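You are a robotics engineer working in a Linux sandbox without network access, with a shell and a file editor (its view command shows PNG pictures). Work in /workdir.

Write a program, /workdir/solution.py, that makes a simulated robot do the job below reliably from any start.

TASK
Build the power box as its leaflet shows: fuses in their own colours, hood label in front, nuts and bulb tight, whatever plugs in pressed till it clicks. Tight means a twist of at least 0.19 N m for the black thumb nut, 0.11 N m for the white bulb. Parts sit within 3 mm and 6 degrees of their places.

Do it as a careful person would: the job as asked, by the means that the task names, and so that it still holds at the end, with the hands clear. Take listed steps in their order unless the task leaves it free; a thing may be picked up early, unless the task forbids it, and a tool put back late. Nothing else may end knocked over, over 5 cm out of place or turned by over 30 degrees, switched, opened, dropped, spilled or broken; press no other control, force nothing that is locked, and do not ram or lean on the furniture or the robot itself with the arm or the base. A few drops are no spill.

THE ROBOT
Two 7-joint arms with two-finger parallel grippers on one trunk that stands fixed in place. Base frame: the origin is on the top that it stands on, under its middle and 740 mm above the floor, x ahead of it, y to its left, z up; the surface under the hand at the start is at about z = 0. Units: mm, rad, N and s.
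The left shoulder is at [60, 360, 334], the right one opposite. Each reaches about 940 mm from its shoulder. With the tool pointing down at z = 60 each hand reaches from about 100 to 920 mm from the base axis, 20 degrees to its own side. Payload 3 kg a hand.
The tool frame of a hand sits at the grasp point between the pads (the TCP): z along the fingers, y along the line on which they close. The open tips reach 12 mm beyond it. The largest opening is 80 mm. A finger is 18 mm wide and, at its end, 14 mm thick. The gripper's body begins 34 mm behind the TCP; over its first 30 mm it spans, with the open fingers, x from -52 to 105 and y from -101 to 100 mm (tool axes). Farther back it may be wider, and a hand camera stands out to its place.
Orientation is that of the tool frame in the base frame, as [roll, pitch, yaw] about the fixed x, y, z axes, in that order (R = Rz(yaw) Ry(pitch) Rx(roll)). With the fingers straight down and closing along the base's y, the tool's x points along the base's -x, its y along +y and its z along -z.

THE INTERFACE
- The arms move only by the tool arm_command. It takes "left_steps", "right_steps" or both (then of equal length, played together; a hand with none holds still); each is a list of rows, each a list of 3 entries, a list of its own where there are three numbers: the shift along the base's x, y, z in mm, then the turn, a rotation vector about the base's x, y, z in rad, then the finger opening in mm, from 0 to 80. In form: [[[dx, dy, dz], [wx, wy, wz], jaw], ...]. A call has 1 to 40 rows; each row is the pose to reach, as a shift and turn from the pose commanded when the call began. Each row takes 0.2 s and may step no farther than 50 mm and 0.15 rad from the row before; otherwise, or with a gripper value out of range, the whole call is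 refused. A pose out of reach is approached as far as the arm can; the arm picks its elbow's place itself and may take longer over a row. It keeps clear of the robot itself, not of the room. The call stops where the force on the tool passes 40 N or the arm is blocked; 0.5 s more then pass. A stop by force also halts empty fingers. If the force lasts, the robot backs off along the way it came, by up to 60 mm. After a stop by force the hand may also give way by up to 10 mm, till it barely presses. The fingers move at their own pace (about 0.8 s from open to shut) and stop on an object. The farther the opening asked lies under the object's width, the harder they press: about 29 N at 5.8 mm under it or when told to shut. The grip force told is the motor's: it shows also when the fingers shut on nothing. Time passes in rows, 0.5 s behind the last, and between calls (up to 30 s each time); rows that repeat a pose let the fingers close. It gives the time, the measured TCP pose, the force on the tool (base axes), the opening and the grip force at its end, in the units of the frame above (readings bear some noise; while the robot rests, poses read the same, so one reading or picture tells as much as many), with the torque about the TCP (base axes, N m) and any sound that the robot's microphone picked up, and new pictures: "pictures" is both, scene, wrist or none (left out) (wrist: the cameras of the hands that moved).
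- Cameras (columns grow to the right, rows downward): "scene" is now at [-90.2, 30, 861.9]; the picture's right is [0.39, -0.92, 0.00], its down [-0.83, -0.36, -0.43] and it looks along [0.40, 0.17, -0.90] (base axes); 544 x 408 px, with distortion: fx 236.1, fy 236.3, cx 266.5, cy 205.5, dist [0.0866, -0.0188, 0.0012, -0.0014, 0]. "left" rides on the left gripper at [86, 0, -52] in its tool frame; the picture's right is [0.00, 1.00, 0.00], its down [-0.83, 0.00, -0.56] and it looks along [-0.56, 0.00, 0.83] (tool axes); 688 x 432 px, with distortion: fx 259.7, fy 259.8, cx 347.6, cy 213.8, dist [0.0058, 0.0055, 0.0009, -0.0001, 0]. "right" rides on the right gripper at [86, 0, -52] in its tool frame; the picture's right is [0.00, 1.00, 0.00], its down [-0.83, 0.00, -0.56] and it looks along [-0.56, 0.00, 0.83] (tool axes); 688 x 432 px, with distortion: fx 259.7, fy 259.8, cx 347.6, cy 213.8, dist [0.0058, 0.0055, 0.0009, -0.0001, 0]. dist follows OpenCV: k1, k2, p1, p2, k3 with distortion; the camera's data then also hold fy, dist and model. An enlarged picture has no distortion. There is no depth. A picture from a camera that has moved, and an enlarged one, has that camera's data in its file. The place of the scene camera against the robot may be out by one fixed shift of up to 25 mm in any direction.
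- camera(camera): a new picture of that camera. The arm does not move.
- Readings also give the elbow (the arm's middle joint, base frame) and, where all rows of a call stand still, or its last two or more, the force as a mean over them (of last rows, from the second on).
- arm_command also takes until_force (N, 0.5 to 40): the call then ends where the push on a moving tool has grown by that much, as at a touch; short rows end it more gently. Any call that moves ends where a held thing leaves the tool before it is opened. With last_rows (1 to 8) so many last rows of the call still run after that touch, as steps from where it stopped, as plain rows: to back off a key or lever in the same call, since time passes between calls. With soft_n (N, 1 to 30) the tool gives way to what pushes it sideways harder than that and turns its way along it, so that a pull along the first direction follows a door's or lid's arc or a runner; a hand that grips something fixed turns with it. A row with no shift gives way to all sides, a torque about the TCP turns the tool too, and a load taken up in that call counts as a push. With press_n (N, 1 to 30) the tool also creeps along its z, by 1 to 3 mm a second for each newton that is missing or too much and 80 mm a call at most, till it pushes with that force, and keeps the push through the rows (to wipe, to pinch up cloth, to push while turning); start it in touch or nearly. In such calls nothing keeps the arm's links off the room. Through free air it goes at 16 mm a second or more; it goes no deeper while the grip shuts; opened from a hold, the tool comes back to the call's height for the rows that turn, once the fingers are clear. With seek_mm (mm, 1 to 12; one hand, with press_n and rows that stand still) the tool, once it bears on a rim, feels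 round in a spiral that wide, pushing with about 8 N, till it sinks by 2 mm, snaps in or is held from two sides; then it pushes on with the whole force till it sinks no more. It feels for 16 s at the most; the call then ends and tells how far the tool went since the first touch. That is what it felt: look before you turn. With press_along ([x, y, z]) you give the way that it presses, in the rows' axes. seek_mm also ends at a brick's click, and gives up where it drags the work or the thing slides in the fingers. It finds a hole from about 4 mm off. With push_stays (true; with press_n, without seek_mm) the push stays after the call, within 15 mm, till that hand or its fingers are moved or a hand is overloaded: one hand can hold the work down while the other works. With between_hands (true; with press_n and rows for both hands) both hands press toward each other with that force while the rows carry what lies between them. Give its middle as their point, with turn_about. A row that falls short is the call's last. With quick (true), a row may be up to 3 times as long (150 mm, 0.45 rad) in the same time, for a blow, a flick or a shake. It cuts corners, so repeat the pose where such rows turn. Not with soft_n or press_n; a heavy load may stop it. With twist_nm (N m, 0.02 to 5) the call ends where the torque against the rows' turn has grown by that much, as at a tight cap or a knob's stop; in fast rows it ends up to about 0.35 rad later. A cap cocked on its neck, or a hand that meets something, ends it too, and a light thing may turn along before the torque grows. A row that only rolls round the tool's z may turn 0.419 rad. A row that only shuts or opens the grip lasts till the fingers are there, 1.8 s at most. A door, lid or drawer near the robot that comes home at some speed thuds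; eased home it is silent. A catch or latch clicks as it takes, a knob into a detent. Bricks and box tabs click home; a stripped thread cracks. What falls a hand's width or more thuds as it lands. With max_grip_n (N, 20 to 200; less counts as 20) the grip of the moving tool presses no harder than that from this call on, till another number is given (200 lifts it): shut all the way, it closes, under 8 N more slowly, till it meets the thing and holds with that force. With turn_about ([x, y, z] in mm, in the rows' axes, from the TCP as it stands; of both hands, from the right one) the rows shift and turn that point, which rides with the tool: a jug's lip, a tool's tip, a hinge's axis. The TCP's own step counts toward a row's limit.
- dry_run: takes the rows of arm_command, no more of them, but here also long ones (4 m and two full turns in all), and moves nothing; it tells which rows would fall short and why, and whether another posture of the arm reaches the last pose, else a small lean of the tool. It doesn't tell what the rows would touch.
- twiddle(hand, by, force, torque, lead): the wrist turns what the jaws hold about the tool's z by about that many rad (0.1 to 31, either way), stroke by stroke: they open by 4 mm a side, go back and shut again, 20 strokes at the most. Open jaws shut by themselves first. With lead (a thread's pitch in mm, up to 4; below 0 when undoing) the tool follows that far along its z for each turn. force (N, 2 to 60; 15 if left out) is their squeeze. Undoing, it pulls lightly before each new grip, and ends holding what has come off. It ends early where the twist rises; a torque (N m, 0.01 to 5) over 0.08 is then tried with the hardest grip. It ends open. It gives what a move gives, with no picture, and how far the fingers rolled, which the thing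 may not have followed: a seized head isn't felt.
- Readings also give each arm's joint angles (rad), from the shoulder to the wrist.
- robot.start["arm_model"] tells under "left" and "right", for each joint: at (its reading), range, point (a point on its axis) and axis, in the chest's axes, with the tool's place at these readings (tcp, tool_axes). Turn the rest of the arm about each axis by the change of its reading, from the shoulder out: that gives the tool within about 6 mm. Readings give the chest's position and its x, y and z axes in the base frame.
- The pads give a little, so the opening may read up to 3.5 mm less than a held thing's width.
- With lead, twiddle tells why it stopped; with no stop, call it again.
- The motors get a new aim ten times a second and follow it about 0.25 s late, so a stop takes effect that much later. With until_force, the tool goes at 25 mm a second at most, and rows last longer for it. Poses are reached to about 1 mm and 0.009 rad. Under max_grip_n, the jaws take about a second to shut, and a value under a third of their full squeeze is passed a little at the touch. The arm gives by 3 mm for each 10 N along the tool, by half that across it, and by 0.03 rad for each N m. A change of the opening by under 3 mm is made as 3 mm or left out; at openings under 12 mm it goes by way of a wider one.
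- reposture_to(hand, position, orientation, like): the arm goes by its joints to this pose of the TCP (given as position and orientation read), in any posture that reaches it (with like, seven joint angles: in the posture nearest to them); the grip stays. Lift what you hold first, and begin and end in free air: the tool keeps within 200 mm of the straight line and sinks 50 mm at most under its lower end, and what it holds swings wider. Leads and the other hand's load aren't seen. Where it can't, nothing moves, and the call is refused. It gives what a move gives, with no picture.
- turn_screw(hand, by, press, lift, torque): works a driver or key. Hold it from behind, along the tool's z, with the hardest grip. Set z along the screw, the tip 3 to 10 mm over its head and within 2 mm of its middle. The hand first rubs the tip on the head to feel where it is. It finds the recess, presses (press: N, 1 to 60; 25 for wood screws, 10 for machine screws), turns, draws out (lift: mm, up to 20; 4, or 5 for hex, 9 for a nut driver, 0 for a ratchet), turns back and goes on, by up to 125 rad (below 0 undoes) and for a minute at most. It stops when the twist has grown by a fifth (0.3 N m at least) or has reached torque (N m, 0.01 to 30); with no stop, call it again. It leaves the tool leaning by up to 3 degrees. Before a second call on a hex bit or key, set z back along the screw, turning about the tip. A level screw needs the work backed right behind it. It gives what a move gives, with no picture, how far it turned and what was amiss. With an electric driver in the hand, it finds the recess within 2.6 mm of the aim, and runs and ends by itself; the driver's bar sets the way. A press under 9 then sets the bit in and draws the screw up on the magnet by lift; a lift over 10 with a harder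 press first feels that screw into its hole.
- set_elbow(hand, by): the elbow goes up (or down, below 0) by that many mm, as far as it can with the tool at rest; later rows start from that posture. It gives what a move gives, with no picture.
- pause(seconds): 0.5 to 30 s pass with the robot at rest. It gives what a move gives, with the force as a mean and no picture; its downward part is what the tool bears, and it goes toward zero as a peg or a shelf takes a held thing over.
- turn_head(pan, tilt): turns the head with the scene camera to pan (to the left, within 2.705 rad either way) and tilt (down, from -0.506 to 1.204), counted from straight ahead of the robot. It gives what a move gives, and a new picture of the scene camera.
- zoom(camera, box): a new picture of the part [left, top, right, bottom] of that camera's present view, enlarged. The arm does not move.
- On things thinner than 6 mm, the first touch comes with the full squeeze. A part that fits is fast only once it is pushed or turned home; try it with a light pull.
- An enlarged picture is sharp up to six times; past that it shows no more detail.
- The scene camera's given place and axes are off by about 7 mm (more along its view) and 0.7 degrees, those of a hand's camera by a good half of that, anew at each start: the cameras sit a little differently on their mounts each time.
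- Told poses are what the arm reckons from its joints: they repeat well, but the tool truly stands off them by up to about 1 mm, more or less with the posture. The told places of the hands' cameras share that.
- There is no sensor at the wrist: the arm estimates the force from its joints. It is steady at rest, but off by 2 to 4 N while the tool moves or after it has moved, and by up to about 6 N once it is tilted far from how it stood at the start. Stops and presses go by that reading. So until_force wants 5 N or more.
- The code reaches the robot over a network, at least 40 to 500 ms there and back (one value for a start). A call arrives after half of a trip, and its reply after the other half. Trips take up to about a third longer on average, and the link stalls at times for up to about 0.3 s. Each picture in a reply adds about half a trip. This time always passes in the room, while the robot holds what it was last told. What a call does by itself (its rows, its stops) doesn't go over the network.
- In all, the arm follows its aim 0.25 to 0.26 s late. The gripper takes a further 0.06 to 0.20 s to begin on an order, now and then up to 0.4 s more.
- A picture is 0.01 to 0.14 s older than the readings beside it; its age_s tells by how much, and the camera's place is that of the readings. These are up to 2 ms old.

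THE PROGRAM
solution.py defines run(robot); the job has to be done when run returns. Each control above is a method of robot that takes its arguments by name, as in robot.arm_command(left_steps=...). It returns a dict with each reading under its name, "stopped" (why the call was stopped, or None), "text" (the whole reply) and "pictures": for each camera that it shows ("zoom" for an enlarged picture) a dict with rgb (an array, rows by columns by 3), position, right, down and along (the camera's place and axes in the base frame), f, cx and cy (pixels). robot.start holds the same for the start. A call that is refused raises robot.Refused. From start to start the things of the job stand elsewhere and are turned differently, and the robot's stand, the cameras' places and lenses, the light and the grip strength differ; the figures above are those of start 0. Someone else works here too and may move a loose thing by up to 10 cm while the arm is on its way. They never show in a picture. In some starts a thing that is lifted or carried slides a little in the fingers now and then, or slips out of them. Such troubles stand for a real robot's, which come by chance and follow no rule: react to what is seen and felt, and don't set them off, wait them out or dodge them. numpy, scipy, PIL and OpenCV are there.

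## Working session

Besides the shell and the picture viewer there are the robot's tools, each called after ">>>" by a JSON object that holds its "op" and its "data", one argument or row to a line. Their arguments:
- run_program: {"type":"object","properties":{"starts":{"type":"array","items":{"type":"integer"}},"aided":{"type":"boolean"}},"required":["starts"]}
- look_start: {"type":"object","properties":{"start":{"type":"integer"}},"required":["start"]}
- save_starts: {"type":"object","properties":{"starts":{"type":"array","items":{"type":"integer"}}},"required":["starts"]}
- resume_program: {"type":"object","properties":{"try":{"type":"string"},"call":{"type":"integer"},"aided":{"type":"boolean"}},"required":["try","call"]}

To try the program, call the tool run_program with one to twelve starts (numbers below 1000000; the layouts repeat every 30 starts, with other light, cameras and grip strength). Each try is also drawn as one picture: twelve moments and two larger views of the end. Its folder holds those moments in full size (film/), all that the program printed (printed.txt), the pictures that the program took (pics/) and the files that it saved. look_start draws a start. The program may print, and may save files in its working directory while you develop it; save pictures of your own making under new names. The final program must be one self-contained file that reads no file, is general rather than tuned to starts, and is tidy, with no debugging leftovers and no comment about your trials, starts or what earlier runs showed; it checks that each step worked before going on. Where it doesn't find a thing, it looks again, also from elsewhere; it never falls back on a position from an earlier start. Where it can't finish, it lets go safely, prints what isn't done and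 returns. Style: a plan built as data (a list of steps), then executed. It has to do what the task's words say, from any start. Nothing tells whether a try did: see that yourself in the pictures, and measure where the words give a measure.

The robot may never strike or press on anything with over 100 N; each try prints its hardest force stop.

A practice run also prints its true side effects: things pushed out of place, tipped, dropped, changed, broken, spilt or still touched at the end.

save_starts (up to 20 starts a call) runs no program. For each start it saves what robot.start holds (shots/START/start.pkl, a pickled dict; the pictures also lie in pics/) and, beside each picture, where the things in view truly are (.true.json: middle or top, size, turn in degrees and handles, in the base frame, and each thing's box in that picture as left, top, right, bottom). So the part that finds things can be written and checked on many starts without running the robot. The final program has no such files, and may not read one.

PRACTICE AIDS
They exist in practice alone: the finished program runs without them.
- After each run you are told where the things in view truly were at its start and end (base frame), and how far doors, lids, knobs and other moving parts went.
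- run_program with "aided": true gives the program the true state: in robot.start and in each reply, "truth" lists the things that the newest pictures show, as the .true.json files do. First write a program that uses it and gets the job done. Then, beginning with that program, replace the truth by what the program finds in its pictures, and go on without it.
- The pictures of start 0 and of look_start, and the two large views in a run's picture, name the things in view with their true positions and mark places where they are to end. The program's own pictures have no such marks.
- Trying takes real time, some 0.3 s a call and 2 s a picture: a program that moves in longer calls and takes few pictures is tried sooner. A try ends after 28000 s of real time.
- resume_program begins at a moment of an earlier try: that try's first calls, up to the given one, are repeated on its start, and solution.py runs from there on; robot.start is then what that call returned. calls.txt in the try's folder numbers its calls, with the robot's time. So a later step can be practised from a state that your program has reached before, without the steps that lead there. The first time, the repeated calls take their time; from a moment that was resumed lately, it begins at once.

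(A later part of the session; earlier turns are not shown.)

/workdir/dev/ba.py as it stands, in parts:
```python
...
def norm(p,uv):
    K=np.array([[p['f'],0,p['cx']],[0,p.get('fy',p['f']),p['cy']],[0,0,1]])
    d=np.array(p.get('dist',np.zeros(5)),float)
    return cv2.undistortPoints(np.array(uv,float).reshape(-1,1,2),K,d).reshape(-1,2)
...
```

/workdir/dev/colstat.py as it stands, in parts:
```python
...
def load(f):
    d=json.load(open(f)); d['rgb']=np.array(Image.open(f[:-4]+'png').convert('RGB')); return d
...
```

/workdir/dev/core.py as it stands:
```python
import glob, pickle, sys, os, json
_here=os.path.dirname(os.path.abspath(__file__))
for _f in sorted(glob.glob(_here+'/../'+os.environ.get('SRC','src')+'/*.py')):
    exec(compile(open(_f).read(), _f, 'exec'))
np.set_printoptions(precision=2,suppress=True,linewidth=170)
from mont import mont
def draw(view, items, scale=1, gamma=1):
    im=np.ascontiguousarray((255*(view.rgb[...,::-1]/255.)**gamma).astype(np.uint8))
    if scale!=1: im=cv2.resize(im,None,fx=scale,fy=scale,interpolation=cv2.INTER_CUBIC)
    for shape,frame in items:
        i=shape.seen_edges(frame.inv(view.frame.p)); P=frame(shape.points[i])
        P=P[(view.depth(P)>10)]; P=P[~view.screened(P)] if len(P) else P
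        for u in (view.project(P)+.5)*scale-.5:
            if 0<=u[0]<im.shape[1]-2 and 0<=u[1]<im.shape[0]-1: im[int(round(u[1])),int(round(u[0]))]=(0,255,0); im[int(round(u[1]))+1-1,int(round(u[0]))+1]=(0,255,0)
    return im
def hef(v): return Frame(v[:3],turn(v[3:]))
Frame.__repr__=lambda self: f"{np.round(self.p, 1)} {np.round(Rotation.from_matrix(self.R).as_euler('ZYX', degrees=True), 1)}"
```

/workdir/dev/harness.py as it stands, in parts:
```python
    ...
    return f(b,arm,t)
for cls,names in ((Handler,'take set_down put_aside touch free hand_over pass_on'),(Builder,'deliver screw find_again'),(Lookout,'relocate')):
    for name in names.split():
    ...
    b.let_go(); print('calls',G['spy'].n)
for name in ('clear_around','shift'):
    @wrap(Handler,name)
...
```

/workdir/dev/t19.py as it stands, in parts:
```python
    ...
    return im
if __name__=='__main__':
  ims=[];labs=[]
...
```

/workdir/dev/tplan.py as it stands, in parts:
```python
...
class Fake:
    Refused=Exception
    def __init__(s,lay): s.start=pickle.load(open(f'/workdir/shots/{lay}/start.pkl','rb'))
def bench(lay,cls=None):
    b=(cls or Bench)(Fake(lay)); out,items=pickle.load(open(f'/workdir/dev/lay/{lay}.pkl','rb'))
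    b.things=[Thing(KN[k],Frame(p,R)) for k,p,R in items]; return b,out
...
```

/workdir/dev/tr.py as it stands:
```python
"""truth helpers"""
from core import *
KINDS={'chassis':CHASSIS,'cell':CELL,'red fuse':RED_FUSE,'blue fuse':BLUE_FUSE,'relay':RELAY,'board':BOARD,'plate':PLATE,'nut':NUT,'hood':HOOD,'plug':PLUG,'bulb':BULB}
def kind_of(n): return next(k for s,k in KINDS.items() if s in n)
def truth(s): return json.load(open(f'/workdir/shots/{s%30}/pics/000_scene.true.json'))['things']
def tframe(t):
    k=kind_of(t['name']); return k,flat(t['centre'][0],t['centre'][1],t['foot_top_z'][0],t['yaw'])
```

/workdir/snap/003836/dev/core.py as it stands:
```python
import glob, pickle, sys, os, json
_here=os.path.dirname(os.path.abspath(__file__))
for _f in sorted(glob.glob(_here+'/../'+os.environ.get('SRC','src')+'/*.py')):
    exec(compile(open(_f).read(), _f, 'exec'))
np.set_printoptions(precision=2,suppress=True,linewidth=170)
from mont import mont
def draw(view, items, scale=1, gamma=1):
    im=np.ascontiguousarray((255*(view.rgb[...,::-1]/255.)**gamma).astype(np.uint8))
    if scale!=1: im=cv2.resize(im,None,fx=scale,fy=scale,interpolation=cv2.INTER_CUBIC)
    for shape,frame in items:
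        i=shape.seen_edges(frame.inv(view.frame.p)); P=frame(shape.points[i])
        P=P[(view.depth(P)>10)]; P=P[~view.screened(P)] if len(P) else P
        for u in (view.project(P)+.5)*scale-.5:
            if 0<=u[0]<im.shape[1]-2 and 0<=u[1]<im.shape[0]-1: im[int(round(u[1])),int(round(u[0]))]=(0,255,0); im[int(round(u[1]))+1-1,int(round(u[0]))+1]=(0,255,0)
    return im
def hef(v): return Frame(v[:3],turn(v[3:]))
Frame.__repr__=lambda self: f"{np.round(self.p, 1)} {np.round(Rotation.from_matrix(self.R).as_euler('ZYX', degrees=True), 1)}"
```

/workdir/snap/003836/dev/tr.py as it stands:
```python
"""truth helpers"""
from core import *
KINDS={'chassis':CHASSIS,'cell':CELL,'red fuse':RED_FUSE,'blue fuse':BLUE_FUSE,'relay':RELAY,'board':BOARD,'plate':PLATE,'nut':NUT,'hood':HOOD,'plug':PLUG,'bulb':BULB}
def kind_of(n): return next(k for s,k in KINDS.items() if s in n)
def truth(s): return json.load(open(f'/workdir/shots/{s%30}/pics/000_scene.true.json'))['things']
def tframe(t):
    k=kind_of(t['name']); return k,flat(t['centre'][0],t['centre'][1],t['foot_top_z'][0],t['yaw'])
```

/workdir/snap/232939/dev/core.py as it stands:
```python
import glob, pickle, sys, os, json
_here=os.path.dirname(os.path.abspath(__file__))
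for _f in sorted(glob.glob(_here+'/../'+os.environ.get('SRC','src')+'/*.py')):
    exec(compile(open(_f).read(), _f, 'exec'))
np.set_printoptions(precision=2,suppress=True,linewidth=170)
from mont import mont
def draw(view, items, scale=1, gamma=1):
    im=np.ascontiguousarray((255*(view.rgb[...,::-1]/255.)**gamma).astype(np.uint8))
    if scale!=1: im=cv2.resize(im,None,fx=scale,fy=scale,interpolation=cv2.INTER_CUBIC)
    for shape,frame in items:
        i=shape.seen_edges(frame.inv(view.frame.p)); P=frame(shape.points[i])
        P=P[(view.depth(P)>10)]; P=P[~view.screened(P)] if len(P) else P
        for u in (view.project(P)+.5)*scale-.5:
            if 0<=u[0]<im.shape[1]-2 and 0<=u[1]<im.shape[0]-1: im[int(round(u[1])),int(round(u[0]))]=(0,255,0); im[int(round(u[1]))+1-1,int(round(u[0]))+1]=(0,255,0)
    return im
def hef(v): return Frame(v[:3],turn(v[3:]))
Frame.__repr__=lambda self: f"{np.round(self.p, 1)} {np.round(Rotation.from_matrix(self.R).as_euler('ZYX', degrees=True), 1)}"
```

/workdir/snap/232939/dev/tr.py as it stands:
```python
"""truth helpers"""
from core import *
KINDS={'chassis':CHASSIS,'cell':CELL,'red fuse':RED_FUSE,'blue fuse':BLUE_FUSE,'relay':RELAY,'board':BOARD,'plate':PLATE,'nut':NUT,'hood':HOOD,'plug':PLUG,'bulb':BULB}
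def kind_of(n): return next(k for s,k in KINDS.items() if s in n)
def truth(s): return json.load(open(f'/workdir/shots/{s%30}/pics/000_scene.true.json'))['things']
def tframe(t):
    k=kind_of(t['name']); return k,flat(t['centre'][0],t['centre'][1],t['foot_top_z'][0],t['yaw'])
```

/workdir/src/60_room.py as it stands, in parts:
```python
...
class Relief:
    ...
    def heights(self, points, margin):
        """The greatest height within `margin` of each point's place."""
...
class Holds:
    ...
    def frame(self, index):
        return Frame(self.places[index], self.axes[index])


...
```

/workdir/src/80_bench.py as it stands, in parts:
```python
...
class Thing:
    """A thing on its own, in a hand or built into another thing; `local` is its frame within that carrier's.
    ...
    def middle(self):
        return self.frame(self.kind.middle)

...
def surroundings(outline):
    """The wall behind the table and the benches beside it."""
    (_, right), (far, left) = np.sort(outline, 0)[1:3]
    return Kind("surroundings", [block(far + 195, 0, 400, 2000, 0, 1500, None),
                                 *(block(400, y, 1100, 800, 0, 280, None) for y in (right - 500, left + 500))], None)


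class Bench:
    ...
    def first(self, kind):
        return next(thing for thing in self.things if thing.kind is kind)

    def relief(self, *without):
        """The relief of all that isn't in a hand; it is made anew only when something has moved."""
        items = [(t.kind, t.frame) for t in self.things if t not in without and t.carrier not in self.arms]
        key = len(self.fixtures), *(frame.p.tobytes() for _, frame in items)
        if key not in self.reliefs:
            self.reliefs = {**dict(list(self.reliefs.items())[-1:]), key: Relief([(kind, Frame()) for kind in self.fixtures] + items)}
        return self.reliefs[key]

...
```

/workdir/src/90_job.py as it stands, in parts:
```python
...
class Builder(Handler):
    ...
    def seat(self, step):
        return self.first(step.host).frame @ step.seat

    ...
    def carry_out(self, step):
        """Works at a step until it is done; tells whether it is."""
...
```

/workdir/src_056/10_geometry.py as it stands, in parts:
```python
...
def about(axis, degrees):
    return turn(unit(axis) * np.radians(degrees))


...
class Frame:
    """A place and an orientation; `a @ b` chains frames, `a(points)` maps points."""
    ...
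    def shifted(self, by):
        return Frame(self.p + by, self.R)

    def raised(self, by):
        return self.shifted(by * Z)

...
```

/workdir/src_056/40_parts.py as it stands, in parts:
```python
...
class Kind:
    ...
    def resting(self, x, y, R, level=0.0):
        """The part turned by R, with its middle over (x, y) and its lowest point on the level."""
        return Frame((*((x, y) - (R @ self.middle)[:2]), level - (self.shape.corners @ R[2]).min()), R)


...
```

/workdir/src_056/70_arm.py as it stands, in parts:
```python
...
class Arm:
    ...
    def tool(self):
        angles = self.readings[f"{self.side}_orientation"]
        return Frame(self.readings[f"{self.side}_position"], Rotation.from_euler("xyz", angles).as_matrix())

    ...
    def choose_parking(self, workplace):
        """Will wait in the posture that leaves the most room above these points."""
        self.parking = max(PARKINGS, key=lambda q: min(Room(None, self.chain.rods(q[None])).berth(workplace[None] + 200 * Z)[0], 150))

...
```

```bash
cd /workdir/dev; cat > tsim.py <<'E'
"""ideal simulation of the planner with parts lying about: tsim.py stepindices layouts..."""
from tr import *
import core, time, warnings; warnings.filterwarnings('ignore')
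KN={k.name:k for k in vars(core).values() if isinstance(k,Kind)}
class Fake:
    Refused=Exception
    def __init__(s,lay): s.start=pickle.load(open(f'/workdir/shots/{lay}/start.pkl','rb'))
def setp(a,f): a.readings[f'{a.side}_position']=f.p; a.readings[f'{a.side}_orientation']=Rotation.from_matrix(f.R).as_euler('xyz')
Arm.move=Arm.glide=Arm.settle=lambda a,g,*x,**k:setp(a,g)
Arm.feel=lambda a,g,*x,**k:setp(a,g.raised(3)) or True
Arm.close_in=lambda a,s,g:setp(a,g)
Arm.press=lambda a,f,aside=(0,0),**k:setp(a,a.tool.shifted((*aside,0)))
class V: screens=[]
Arm.look=lambda *a:V()
def sj(a,o):
    a.readings[f'{a.side}_gripper_width']=o if o else a.jaw-JAW_ROOM; a.jaw=o
Arm.set_jaw=sj
T=[]
class Sim(Builder):
    def travel(s,w,rise=0):
        a=w.arm; setp(a,w.tool.raised(rise)); a.readings[f'{a.side}_joint angles']=w.q; a.parked=False
        if not a.load: a.jaw=w.jaw; a.readings[f'{a.side}_gripper_width']=w.jaw
    refit=lambda *a:True
    examine=tell_from_twin=check_host=push_home=inspect=comes_along=lambda *a:None
    def enter(s,step,arm,host,seat): setp(arm,host.frame@seat@arm.load.local.inv); return True
    def finish(s,step,t): s.built.append(t)
    def relocate(s,t): t.put(t.frame)
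    def find_again(s,step,t): t.put(t.frame)
for n,c in (('take','t'),('set_down','d'),('free','f'),('hand_over','h'),('clear_around','c')):
    def w(s,*a,f=getattr(Builder,n),c=c): T.append(c+('!' if c in 'td' and a[-1].cost>9 else '')); return f(s,*a)
    setattr(Sim,n,w)
core.print=lambda *a:T.append('x'); core.MOVES_PER_STEP=8
def bench(lay,upto):
    b=Sim(Fake(lay)); b.outline,items=pickle.load(open(f'/workdir/dev/lay/{lay}.pkl','rb'))
    b.things=[Thing(KN[k],Frame(p,R)) for k,p,R in items]; b.fixtures=[MOUNTS,surroundings(b.outline)]
    for a in b.arms: a.choose_parking(b.first(CHASSIS).corners)
    for step in PLAN[:upto]:
        t=next(t for t in b.things if t.kind is step.part and t not in b.built); t.put(b.seat(step),b.first(step.host)); b.built.append(t)
    return b
def case(lay,i,k,seed=0):
    b=bench(lay,i); step=PLAN[i]; kind=step.part; t=next(t for t in b.things if t.kind is kind and t not in b.built); rng=np.random.default_rng([lay,i,k,seed])
    for o in b.things:
        if o.kind is kind and o is not t and o not in b.built: b.built.append(o)
    spots=b.spots(60,10); spots=spots[(b.relief(t).heights(np.c_[spots,spots[:,0]],int(kind.radius+20))==0)&(np.hypot(spots[:,0]-60,abs(spots[:,1])-360)>190)&(spots[:,0]<560)&(spots[:,0]>150)]
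    aim=t.middle[:2]+rng.normal(size=2)*50; p=spots[np.linalg.norm(spots-aim,axis=1).argmin()]
    t.put(kind.resting(*p,about(Z,rng.uniform(0,360))@kind.lying[k])); T.clear(); ok=b.carry_out(step)
    return ok,''.join(T)
if __name__=='__main__':
    for lay in map(int,sys.argv[2:]):
        out=[]; t0=time.time()
        for i in map(int,sys.argv[1].split(',')):
            for k in range(len(PLAN[i].part.lying)):
                ok,s=case(lay,i,k,int(os.environ.get('SEED',0))); out.append(f"{i}.{k}:{s}{'' if ok else ' FAIL'}")
        print(lay,'%.0fs'%(time.time()-t0),' '.join(out),flush=True)
E
export OMP_NUM_THREADS=1 OPENBLAS_NUM_THREADS=1; (timeout 560 python tsim.py 8 $(seq 0 14) > o1.txt 2>&1 &); timeout 560 python tsim.py 8 $(seq 15 29) > o2.txt 2>&1; sleep 20; cat o1.txt o2.txt | cut -c1-200
```

```text
15 6s 8.0:tdt 8.1:tdt
Traceback (most recent call last):
  File "/workdir/dev/tsim.py", line 53, in <module>
    ok,s=case(lay,i,k,int(os.environ.get('SEED',0))); out.append(f"{i}.{k}:{s}{'' if ok else ' FAIL'}")
         ~~~~^^^^^^^^^^^^^^^^^^^^^^^^^^^^^^^^^^^^^^^
  File "/workdir/dev/tsim.py", line 41, in case
    b=bench(lay,i); step=PLAN[i]; kind=step.part; t=next(t for t in b.things if t.kind is kind and t not in b.built); rng=np.random.default_rng([lay,i,k,seed])
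  File "/workdir/dev/tsim.py", line 34, in bench
    b=Sim(Fake(lay)); b.outline,items=pickle.load(open(f'/workdir/dev/lay/{lay}.pkl','rb'))
                                                  ~~~~^^^^^^^^^^^^^^^^^^^^^^^^^^^^^^^^^^^^
FileNotFoundError: [Errno 2] No such file or directory: '/workdir/dev/lay/16.pkl'
```

```bash
cd /workdir/dev; cat o1.txt | cut -c1-200; ls lay | tr '\n' ' '; ls ../shots | tr '\n' ' '; ls ../runs/*/state_00[0-9][0-9].pkl ../runs/*/state_survey.pkl 2>/dev/null | awk -F/ '{print $3}' | sort -u | sed 's/.*start//' | awk '{print $1%30}' | sort -nu | tr '\n' ' '
```

```text
0.pkl 1.pkl 10.pkl 11.pkl 12.pkl 13.pkl 14.pkl 15.pkl 18.pkl 2.pkl 21.pkl 23.pkl 29.pkl 3.pkl 4.pkl 5.pkl 6.pkl 7.pkl 8.pkl 9.pkl 0 1 10 11 12 13 14 15 16 17 18 19 2 20 21 22 23 24 25 26 27 28 29 3 4 5 6 7 8 9 0 1 2 3 4 5 6 7 8 9 10 11 12 13 15 16 17 18 19 20 21 22 23 24 25 26 27 28 29 
```

```bash
cd /workdir; cat dev/o1.txt; cat src/40_parts.py; cat dev/tsim.py
```

```text
0 38s 8.0:fftdtdt 8.1:t


# ---------------------------------------------------------------------------
# The gripper, in its tool frame
# ---------------------------------------------------------------------------

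def slab(x, y, z):
    """A level rectangle between two pairs of bounds."""
    return ring(np.mean(x), np.mean(y), z, np.ptp(x), np.ptp(y))


def loft(*rings):
    return Solid(rings, None, edges=False)


FINGER = Shape([loft(slab((-8.8, 9), (0, 15), -6.4), slab((-8.8, 9), (0, 14.2), 9.5), slab((-7, 7), (0, 13), 11.3)),
                loft(slab((-10.4, 10.4), (15, 24), -21.3), slab((-9, 9), (8, 15.4), -6.4)),
                loft(slab((-11.4, 11.4), (11.5, 26.5), -36), slab((-11.4, 11.4), (11.5, 26), -22))])
PALM = Shape([loft(slab((-32, 32), (-101, 101), -110), slab((-32, 32), (-101, 101), -85),
                   slab((-21, 21), (-101, 101), -60), slab((-14, 14), (-100, 100), -34)),
              loft(slab((-52, -28), (-16, 16), -84), slab((-52, -28), (-16, 16), -46)),
              loft(slab((73, 110), (-16, 16), -87), slab((73, 110), (-16, 16), -47)),
              loft(slab((28, 82), (-12, 12), -100), slab((28, 82), (-12, 12), -70)),
              lathe(0, 0, [(46, -200), (46, -110)], None, 12, edges=False)])
HAND_BALLS = np.array([*((0, y, z, 21) for y in (-80, -40, 0, 40, 80) for z in (-53, -93)), (91, 0, -65, 15),
                       (57, 0, -86, 19), (-27, 0, -62, 28), *((0, 0, z, 44) for z in (-138, -195, -245)),
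                       (0, 29, 6, 8), (0, -29, 6, 8), (0, 34, -28, 12), (0, -34, -28, 12)])
FINGER_SKIN, PALM_SKIN = FINGER.skin(4), PALM.skin(11)
PAD = np.array([(x, 0, z) for x in np.arange(-8.5, 9) for z in np.arange(-6, 11.3)])
FINGER_EDGES = np.array([
    [(9.0, 9.37, 9.1), (9.11, 9.32, -6.4)], [(8.05, 0.59, 9.77), (8.98, 14.2, 9.36)],
    [(8.98, 14.2, 9.36), (9.14, 14.25, -6.38)], [(9.12, 7.94, -6.42), (-7.87, 7.97, -6.38)],
    [(-7.87, 7.97, -6.38), (-7.94, 0.29, -6.15)], [(9.12, 7.94, -6.42), (10.52, 16.61, -21.57)],
    [(9.14, 15.41, -6.13), (10.41, 24.06, -21.03)], [(11.39, 11.62, -23.57), (10.88, 15.91, -23.32)]])


def finger_frames(opening):
    return [flat(0, opening / 2), flat(0, -opening / 2, yaw=180)]


def finger_lines(opening):
    one = FINGER_EDGES + Y * opening / 2
    return Lines(*np.concatenate([one, one * (1, -1, 1)]).transpose(1, 0, 2))


# ---------------------------------------------------------------------------
# The parts; each frame sits under the middle of the part as it stands when built in
# ---------------------------------------------------------------------------

ROUND = 24
DEPTHS = (0, 4, 8, 11, 13, 15, 17)


@dataclass(frozen=True)
class Grip:
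    """The pads close across `width`, along the bearing `across` of the part.

    `height` is where they hold it from straight above, `slanted` where they may hold it at a slant, and
    `depths` how far back from those places they may stay. On a ball they may also be rolled."""
    across: float
    width: float
    height: float
    slanted: tuple = ()
    depths: tuple = (0, 4, 8)
    rolls: tuple = (0,)


@dataclass(eq=False)
class Kind:
    """`symmetry` counts the like poses in a full turn about z; `lying` lists the other ways to rest on a table;
    `perch` is how high it stands in its holder, and a `shaky` one is better put down lying.
    After the turn `twin` it looks nearly the same; if that is `subtle`, it shows only from very near."""
    name: str
    solids: list
    colour: str
    symmetry: int = 1
    grips: tuple = ()
    lying: tuple = ()
    perch: float = 0
    shaky: bool = False
    twin: np.ndarray = None
    subtle: bool = False

    @cached_property
    def radius(self):
        return np.linalg.norm(np.ptp(np.vstack([s.rings.reshape(-1, 3) for s in self.solids]), axis=0)) / 2

    @cached_property
    def shape(self):
        return Shape(self.solids, np.clip(self.radius / 40, 0.7, 2.5))

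    @cached_property
    def middle(self):
        return (self.shape.corners.min(0) + self.shape.corners.max(0)) / 2

    @cached_property
    def skin(self):
        return self.shape.skin(np.clip(self.radius / 8, 5, 12))

    @cached_property
    def spins(self):
        return [flat(0, 0, yaw=360 * k / self.symmetry) for k in range(self.symmetry)]

    @cached_property
    def holds(self):
        """The ways to hold it from straight above, and all ways to hold it."""
        return [Holds(self, list(possible_holds(self, slanted))) for slanted in (False, True)]

    @cached_property
    def paint(self):
        """Points on the bare coloured faces: their places, normals and indices into COLOURS."""
        patches = []
        for index, solid in enumerate(self.solids):
            if solid.colour in COLOURS:
                points, normals = solid.surface(min(self.radius / 7, 15))
                bare = self.shape.gaps(points + 0.4 * normals) > 0
                for mark in (s for s in self.solids[index + 1:] if s.mark):
                    planes = mark.faces()[2]
                    bare &= ((points - 0.5 * normals) @ planes[:, :3].T > planes[:, 3]).any(1)
                patches.append(np.c_[points, normals, np.full(len(points), list(COLOURS).index(solid.colour))][bare])
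        patches = np.vstack(patches)
        return patches[:, :3], patches[:, 3:6], patches[:, 6].astype(int)

    @cached_property
    def heart(self):
        """The middle of the faces in its main colour."""
        return self.paint[0][self.paint[2] == list(COLOURS).index(self.colour)].mean(0)

    def plain(self, frame):
        """The like pose of a round part that has its x level and its y rising; any other part's as it is."""
        if self.symmetry != ROUND or abs(frame.R[2, 2]) > 0.9999:
            return frame
        return frame @ flat(0, 0, yaw=np.degrees(np.arctan2(-frame.R[2, 0], frame.R[2, 1])))

    def nearest(self, frame, other):
        """Of the poses that are like `frame`, the one that is turned least from the other."""
        R, pitch = frame.R.T @ other.R, 360 / self.symmetry
        yaw = np.degrees(np.arctan2(R[1, 0] - R[0, 1], R[0, 0] + R[1, 1]))
        return frame @ flat(0, 0, yaw=yaw if self.symmetry == ROUND else pitch * round(yaw / pitch))

    def alike(self, a, b, mm, degrees=12):
        """Whether two poses of the part differ by less than this, at its middle."""
        return (a @ Frame(self.middle)).is_near(self.nearest(b, a) @ Frame(self.middle), mm, degrees)

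    def twin_of(self, frame):
        return frame @ Frame(self.middle, self.twin) @ Frame(-self.middle)

    def lowest(self, frame):
        return frame(self.shape.corners)[:, 2].min()

    def resting(self, x, y, R, level=0.0):
        """The part turned by R, with its middle over (x, y) and its lowest point on the level."""
        return Frame((*((x, y) - (R @ self.middle)[:2]), level - (self.shape.corners @ R[2]).min()), R)


def both(make):
    return [make(side) for side in (-1, 1)]


def fuse(colour):
    return Kind(f"{colour} fuse", [
        block(0, 0, 29, 9, 12, 34, colour, 1), *both(lambda s: block(8.5 * s, 0, 7.8, 1.5, 0, 12, "mirror")),
        *both(lambda s: slot(8.5 * s, 0, 4, 2.4, 34, "mirror"))], colour, 2,
        (Grip(90, 9, 27, (23,)), Grip(0, 29, 27, (17, 22, 27), DEPTHS)), (about(X, 90), about(Y, 90)), 8, True)


WELLS = [(x, y) for x in (-80, -40, 0) for y in (-26, 26)]
STUDS = (-112, 32)
GLOBE = [(22.5 * np.cos(a), 43.5 + 22.5 * np.sin(a)) for a in np.radians(np.arange(-60, 85, 12))]

CHASSIS = Kind("chassis", [
    block(0, 0, 288.2, 143.9, 0, 14, "steel", 3), slot(0, 0, 276.5, 132.5, 22, corner=2), slot(0, 0, 268.2, 124.1, 22),
    *both(lambda s: block(136.2 * s, 0, 4, 131, 14, 22, "dark", edges=False)),
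    *both(lambda s: block(0, 64.1 * s, 275, 4, 14, 22, "dark", edges=False)),
    block(-40, 0, 120, 94, 14, 32, "dark", 3), *(circle(x, y, 16.6, 32) for x, y in WELLS),
    *(lathe(x, 0, [(6.9, 14), (6.9, 81.5)], "dark") for x in STUDS),
    *(lathe(x, 0, [(3, 81.5), (3, 99), (2.8, 100.5)], "steel") for x in STUDS),
    block(78, -42, 36, 18, 14, 30, "red", 2), block(78, 42, 36, 18, 14, 30, "blue", 2),
    *(slot(78 + x, y, 8.9, 2.5, 30) for x in (-8.5, 8.5) for y in (-42, 42)),
    block(78, 0, 32.1, 32.1, 14, 30, "white", 2), *(slot(78 + x, y, 7.1, 2.5, 30) for x in (-8, 8) for y in (-8, 8)),
    block(119.1, 0, 11.4, 57, 14, 29.8, "dark"), slot(119.1, 0, 2.5, 48.6, 29.8)], "dark", twin=about(Z, 180))
CELL = Kind("cell", [
    lathe(0, 0, [(16, 0), (16, 65.3), (15.3, 66)], "blue"), circle(0, 0, 13.5, 66, "red"),
    lathe(0, 0, [(6.5, 66), (6.5, 68)], "steel")], "blue", ROUND, (Grip(0, 32, 61, (56, 45, 33, 21, 9), (0, 4)),),
    (about(X, 90), about(X, 180)), 14, twin=about(X, 180))
RED_FUSE, BLUE_FUSE = fuse("red"), fuse("blue")
RELAY = Kind("relay", [
    block(0, 0, 28, 28, 12, 38.5, "yellow", 1),
    *(block(x, y, 6.3, 1.5, 0, 12, "mirror") for x in (-8, 8) for y in (-8, 8))], "yellow", 2,
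    (Grip(90, 28, 32, (27,)), Grip(0, 28, 32, (27,)), Grip(90, 28, 39)), (about(X, 90), about(Y, 90)),
    twin=about(Z, 90), subtle=True)
BOARD = Kind("charger board", [
    block(0, 0, 1.8, 47.5, 0, 58, "green"), block(0, 0, 9.6, 35.6, 36.4, 56.8, "mirror"),
    *both(lambda s: slot(3 * s, 0, 3.6, 35.6, 56.8, "white", edges=False))], "white", 2,
    (Grip(0, 9.6, 51, (47,)), Grip(90, 47.5, 51, (45, 35, 53), DEPTHS), Grip(0, 9.6, 56)),
    (about(Y, 84), about(X, 90)), 5, True)
PLATE = Kind("contact plate", [
    block(0, 0, 168, 80, 0, 6, "orange", 10), block(0, 0, 59, 13, 6, 18, "dark", 1),
    *both(lambda s: circle(72 * s, 0, 3.5, 6)), *both(lambda s: slot(0, 26 * s, 108, 14, 6))], "orange", 2,
    (Grip(90, 13, 19, (21,), (0, 2)), Grip(0, 59, 19, (21,), (0, 2))))
NUT = Kind("thumb nut", [
    lathe(0, 0, [(12.4, 3.5), (12.4, 15)], "dark"), circle(0, 0, 3.1, 15),
    lathe(0, 0, [(7, 0), (7, 3.5)], "dark")], "dark", ROUND, (Grip(0, 25, 15, (9,), DEPTHS),),
    (about(X, 90), about(X, 180)), twin=about(X, 180))
HOOD = Kind("hood", [
    block(0, 0, 283.4, 139.6, 0, 105, "orange"), block(0, 0, 69.5, 14, 122.5, 135, "dark", 1),
    *both(lambda s: block(30 * s, 0, 9, 12, 105, 122.5, "dark", edges=False)),
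    lathe(-92, 0, [(14, 105), (14, 124.5)], "white"), circle(-92, 0, 9, 124.5),
    lathe(92, 0, [(13, 105), (13, 121.5)], "dark"), circle(92, 0, 7.5, 121.5)], "orange", 1,
    (Grip(90, 14, 130, (129,), (0, 4)), Grip(0, 69.5, 130, (129,), (0, 4))), perch=14, twin=about(Z, 180))
PLUG = Kind("plug", [
    lathe(0, 0, [(4.75, 0), (4.75, 13)], "red"), lathe(0, 0, [(12, 13), (12, 19)], "red"),
    lathe(0, 0, [(7.3, 19), (7.3, 26.5)], "red"),
    lathe(0, 0, [(11.5, 26.5), (12.8, 28), (12.8, 40.3), (11.3, 42)], "red")], "red", ROUND,
    (Grip(0, 25.5, 36, (33, 29)),), (about(X, 86), about(X, 180)), 6, True, about(X, 180))
BULB = Kind("bulb", [
    lathe(0, 0, [(6, 0), (6, 14)], "mirror"), lathe(0, 0, [(9, 14), (11, 24)], "white"), lathe(0, 0, GLOBE, "white")],
    "white", ROUND, (Grip(0, 45, 46, (43.5,), (2,), (0, -25, 25, -50, 50)),), (about(X, 68),), 6, True)
RACK = Kind("rack", [
    block(0, 0, 280, 70, 0, 20, "wood", 3), slot(10, 0, 24, 20, 20), circle(110, 0, 5.1, 20),
    *(slot(x, 0, 26, 2.7, 20) for x in (-110, -50)), slot(60, 0, 2.7, 49.5, 20)], "wood")
STAND = Kind("bulb stand", [lathe(0, 0, [(30, 0), (30, 22)], "wood"), circle(0, 0, 7, 22)], "wood", ROUND)
LEAFLET = Kind("leaflet", [
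    Solid([slab((0.571 * z, 190 - 0.11 * z), (-211, 211), z) for z in np.linspace(0, 266, 12)], "card", edges=False),
    slot(0, 0, 306, 422, 0, "print").at(Frame((76, 0, 133), about(Y, -60.3)))], "print")
MOUNTS = Kind("robot's feet", [
    lathe(0, 0, [(53, 0), (53, 48)], "steel", edges=False), block(-20, 0, 156, 62, 0, 102, "steel", edges=False),
    *both(lambda s: block(18, 360 * s, 226, 190, 0, 18, "steel", 40, edges=False)),
    *both(lambda s: block(25, 360 * s, 210, 150, 0, 70, "steel", 50, edges=False))], "steel")
COLUMNS = [*both(lambda s: lathe(60, 360 * s, [(70, 0), (70, 300)], "steel")), block(-20, 0, 80, 50, 100, 400, "steel")]

# The robot's fixed bodies as rods (end, end, radius), with the berth that it gives them.
TRUNK = [((3, 0, 100), (-175, 0, 860), 21), ((-60, 0, 75), (10, 0, 75), 38), ((0, 0, 0), (0, 0, 20), 62),
         *both(lambda s: ((59, 360 * s, 0), (59, 360 * s, 102), 112)),
         *both(lambda s: ((60, 360 * s, 140), (60, 360 * s, 334), 68))]
"""ideal simulation of the planner with parts lying about: tsim.py stepindices layouts..."""
from tr import *
import core, time, warnings; warnings.filterwarnings('ignore')
KN={k.name:k for k in vars(core).values() if isinstance(k,Kind)}
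class Fake:
    Refused=Exception
    def __init__(s,lay): s.start=pickle.load(open(f'/workdir/shots/{lay}/start.pkl','rb'))
def setp(a,f): a.readings[f'{a.side}_position']=f.p; a.readings[f'{a.side}_orientation']=Rotation.from_matrix(f.R).as_euler('xyz')
Arm.move=Arm.glide=Arm.settle=lambda a,g,*x,**k:setp(a,g)
Arm.feel=lambda a,g,*x,**k:setp(a,g.raised(3)) or True
Arm.close_in=lambda a,s,g:setp(a,g)
Arm.press=lambda a,f,aside=(0,0),**k:setp(a,a.tool.shifted((*aside,0)))
class V: screens=[]
Arm.look=lambda *a:V()
def sj(a,o):
    a.readings[f'{a.side}_gripper_width']=o if o else a.jaw-JAW_ROOM; a.jaw=o
Arm.set_jaw=sj
T=[]
class Sim(Builder):
    def travel(s,w,rise=0):
        a=w.arm; setp(a,w.tool.raised(rise)); a.readings[f'{a.side}_joint angles']=w.q; a.parked=False
        if not a.load: a.jaw=w.jaw; a.readings[f'{a.side}_gripper_width']=w.jaw
    refit=lambda *a:True
    examine=tell_from_twin=check_host=push_home=inspect=comes_along=lambda *a:None
    def enter(s,step,arm,host,seat): setp(arm,host.frame@seat@arm.load.local.inv); return True
    def finish(s,step,t): s.built.append(t)
    def relocate(s,t): t.put(t.frame)
    def find_again(s,step,t): t.put(t.frame)
for n,c in (('take','t'),('set_down','d'),('free','f'),('hand_over','h'),('clear_around','c')):
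    def w(s,*a,f=getattr(Builder,n),c=c): T.append(c+('!' if c in 'td' and a[-1].cost>9 else '')); return f(s,*a)
    setattr(Sim,n,w)
core.print=lambda *a:T.append('x'); core.MOVES_PER_STEP=8
def bench(lay,upto):
    b=Sim(Fake(lay)); b.outline,items=pickle.load(open(f'/workdir/dev/lay/{lay}.pkl','rb'))
    b.things=[Thing(KN[k],Frame(p,R)) for k,p,R in items]; b.fixtures=[MOUNTS,surroundings(b.outline)]
    for a in b.arms: a.choose_parking(b.first(CHASSIS).corners)
    for step in PLAN[:upto]:
        t=next(t for t in b.things if t.kind is step.part and t not in b.built); t.put(b.seat(step),b.first(step.host)); b.built.append(t)
    return b
def case(lay,i,k,seed=0):
    b=bench(lay,i); step=PLAN[i]; kind=step.part; t=next(t for t in b.things if t.kind is kind and t not in b.built); rng=np.random.default_rng([lay,i,k,seed])
    for o in b.things:
        if o.kind is kind and o is not t and o not in b.built: b.built.append(o)
    spots=b.spots(60,10); spots=spots[(b.relief(t).heights(np.c_[spots,spots[:,0]],int(kind.radius+20))==0)&(np.hypot(spots[:,0]-60,abs(spots[:,1])-360)>190)&(spots[:,0]<560)&(spots[:,0]>150)]
    aim=t.middle[:2]+rng.normal(size=2)*50; p=spots[np.linalg.norm(spots-aim,axis=1).argmin()]
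    t.put(kind.resting(*p,about(Z,rng.uniform(0,360))@kind.lying[k])); T.clear(); ok=b.carry_out(step)
    return ok,''.join(T)
if __name__=='__main__':
    for lay in map(int,sys.argv[2:]):
        out=[]; t0=time.time()
        for i in map(int,sys.argv[1].split(',')):
            for k in range(len(PLAN[i].part.lying)):
                ok,s=case(lay,i,k,int(os.environ.get('SEED',0))); out.append(f"{i}.{k}:{s}{'' if ok else ' FAIL'}")
        print(lay,'%.0fs'%(time.time()-t0),' '.join(out),flush=True)
```

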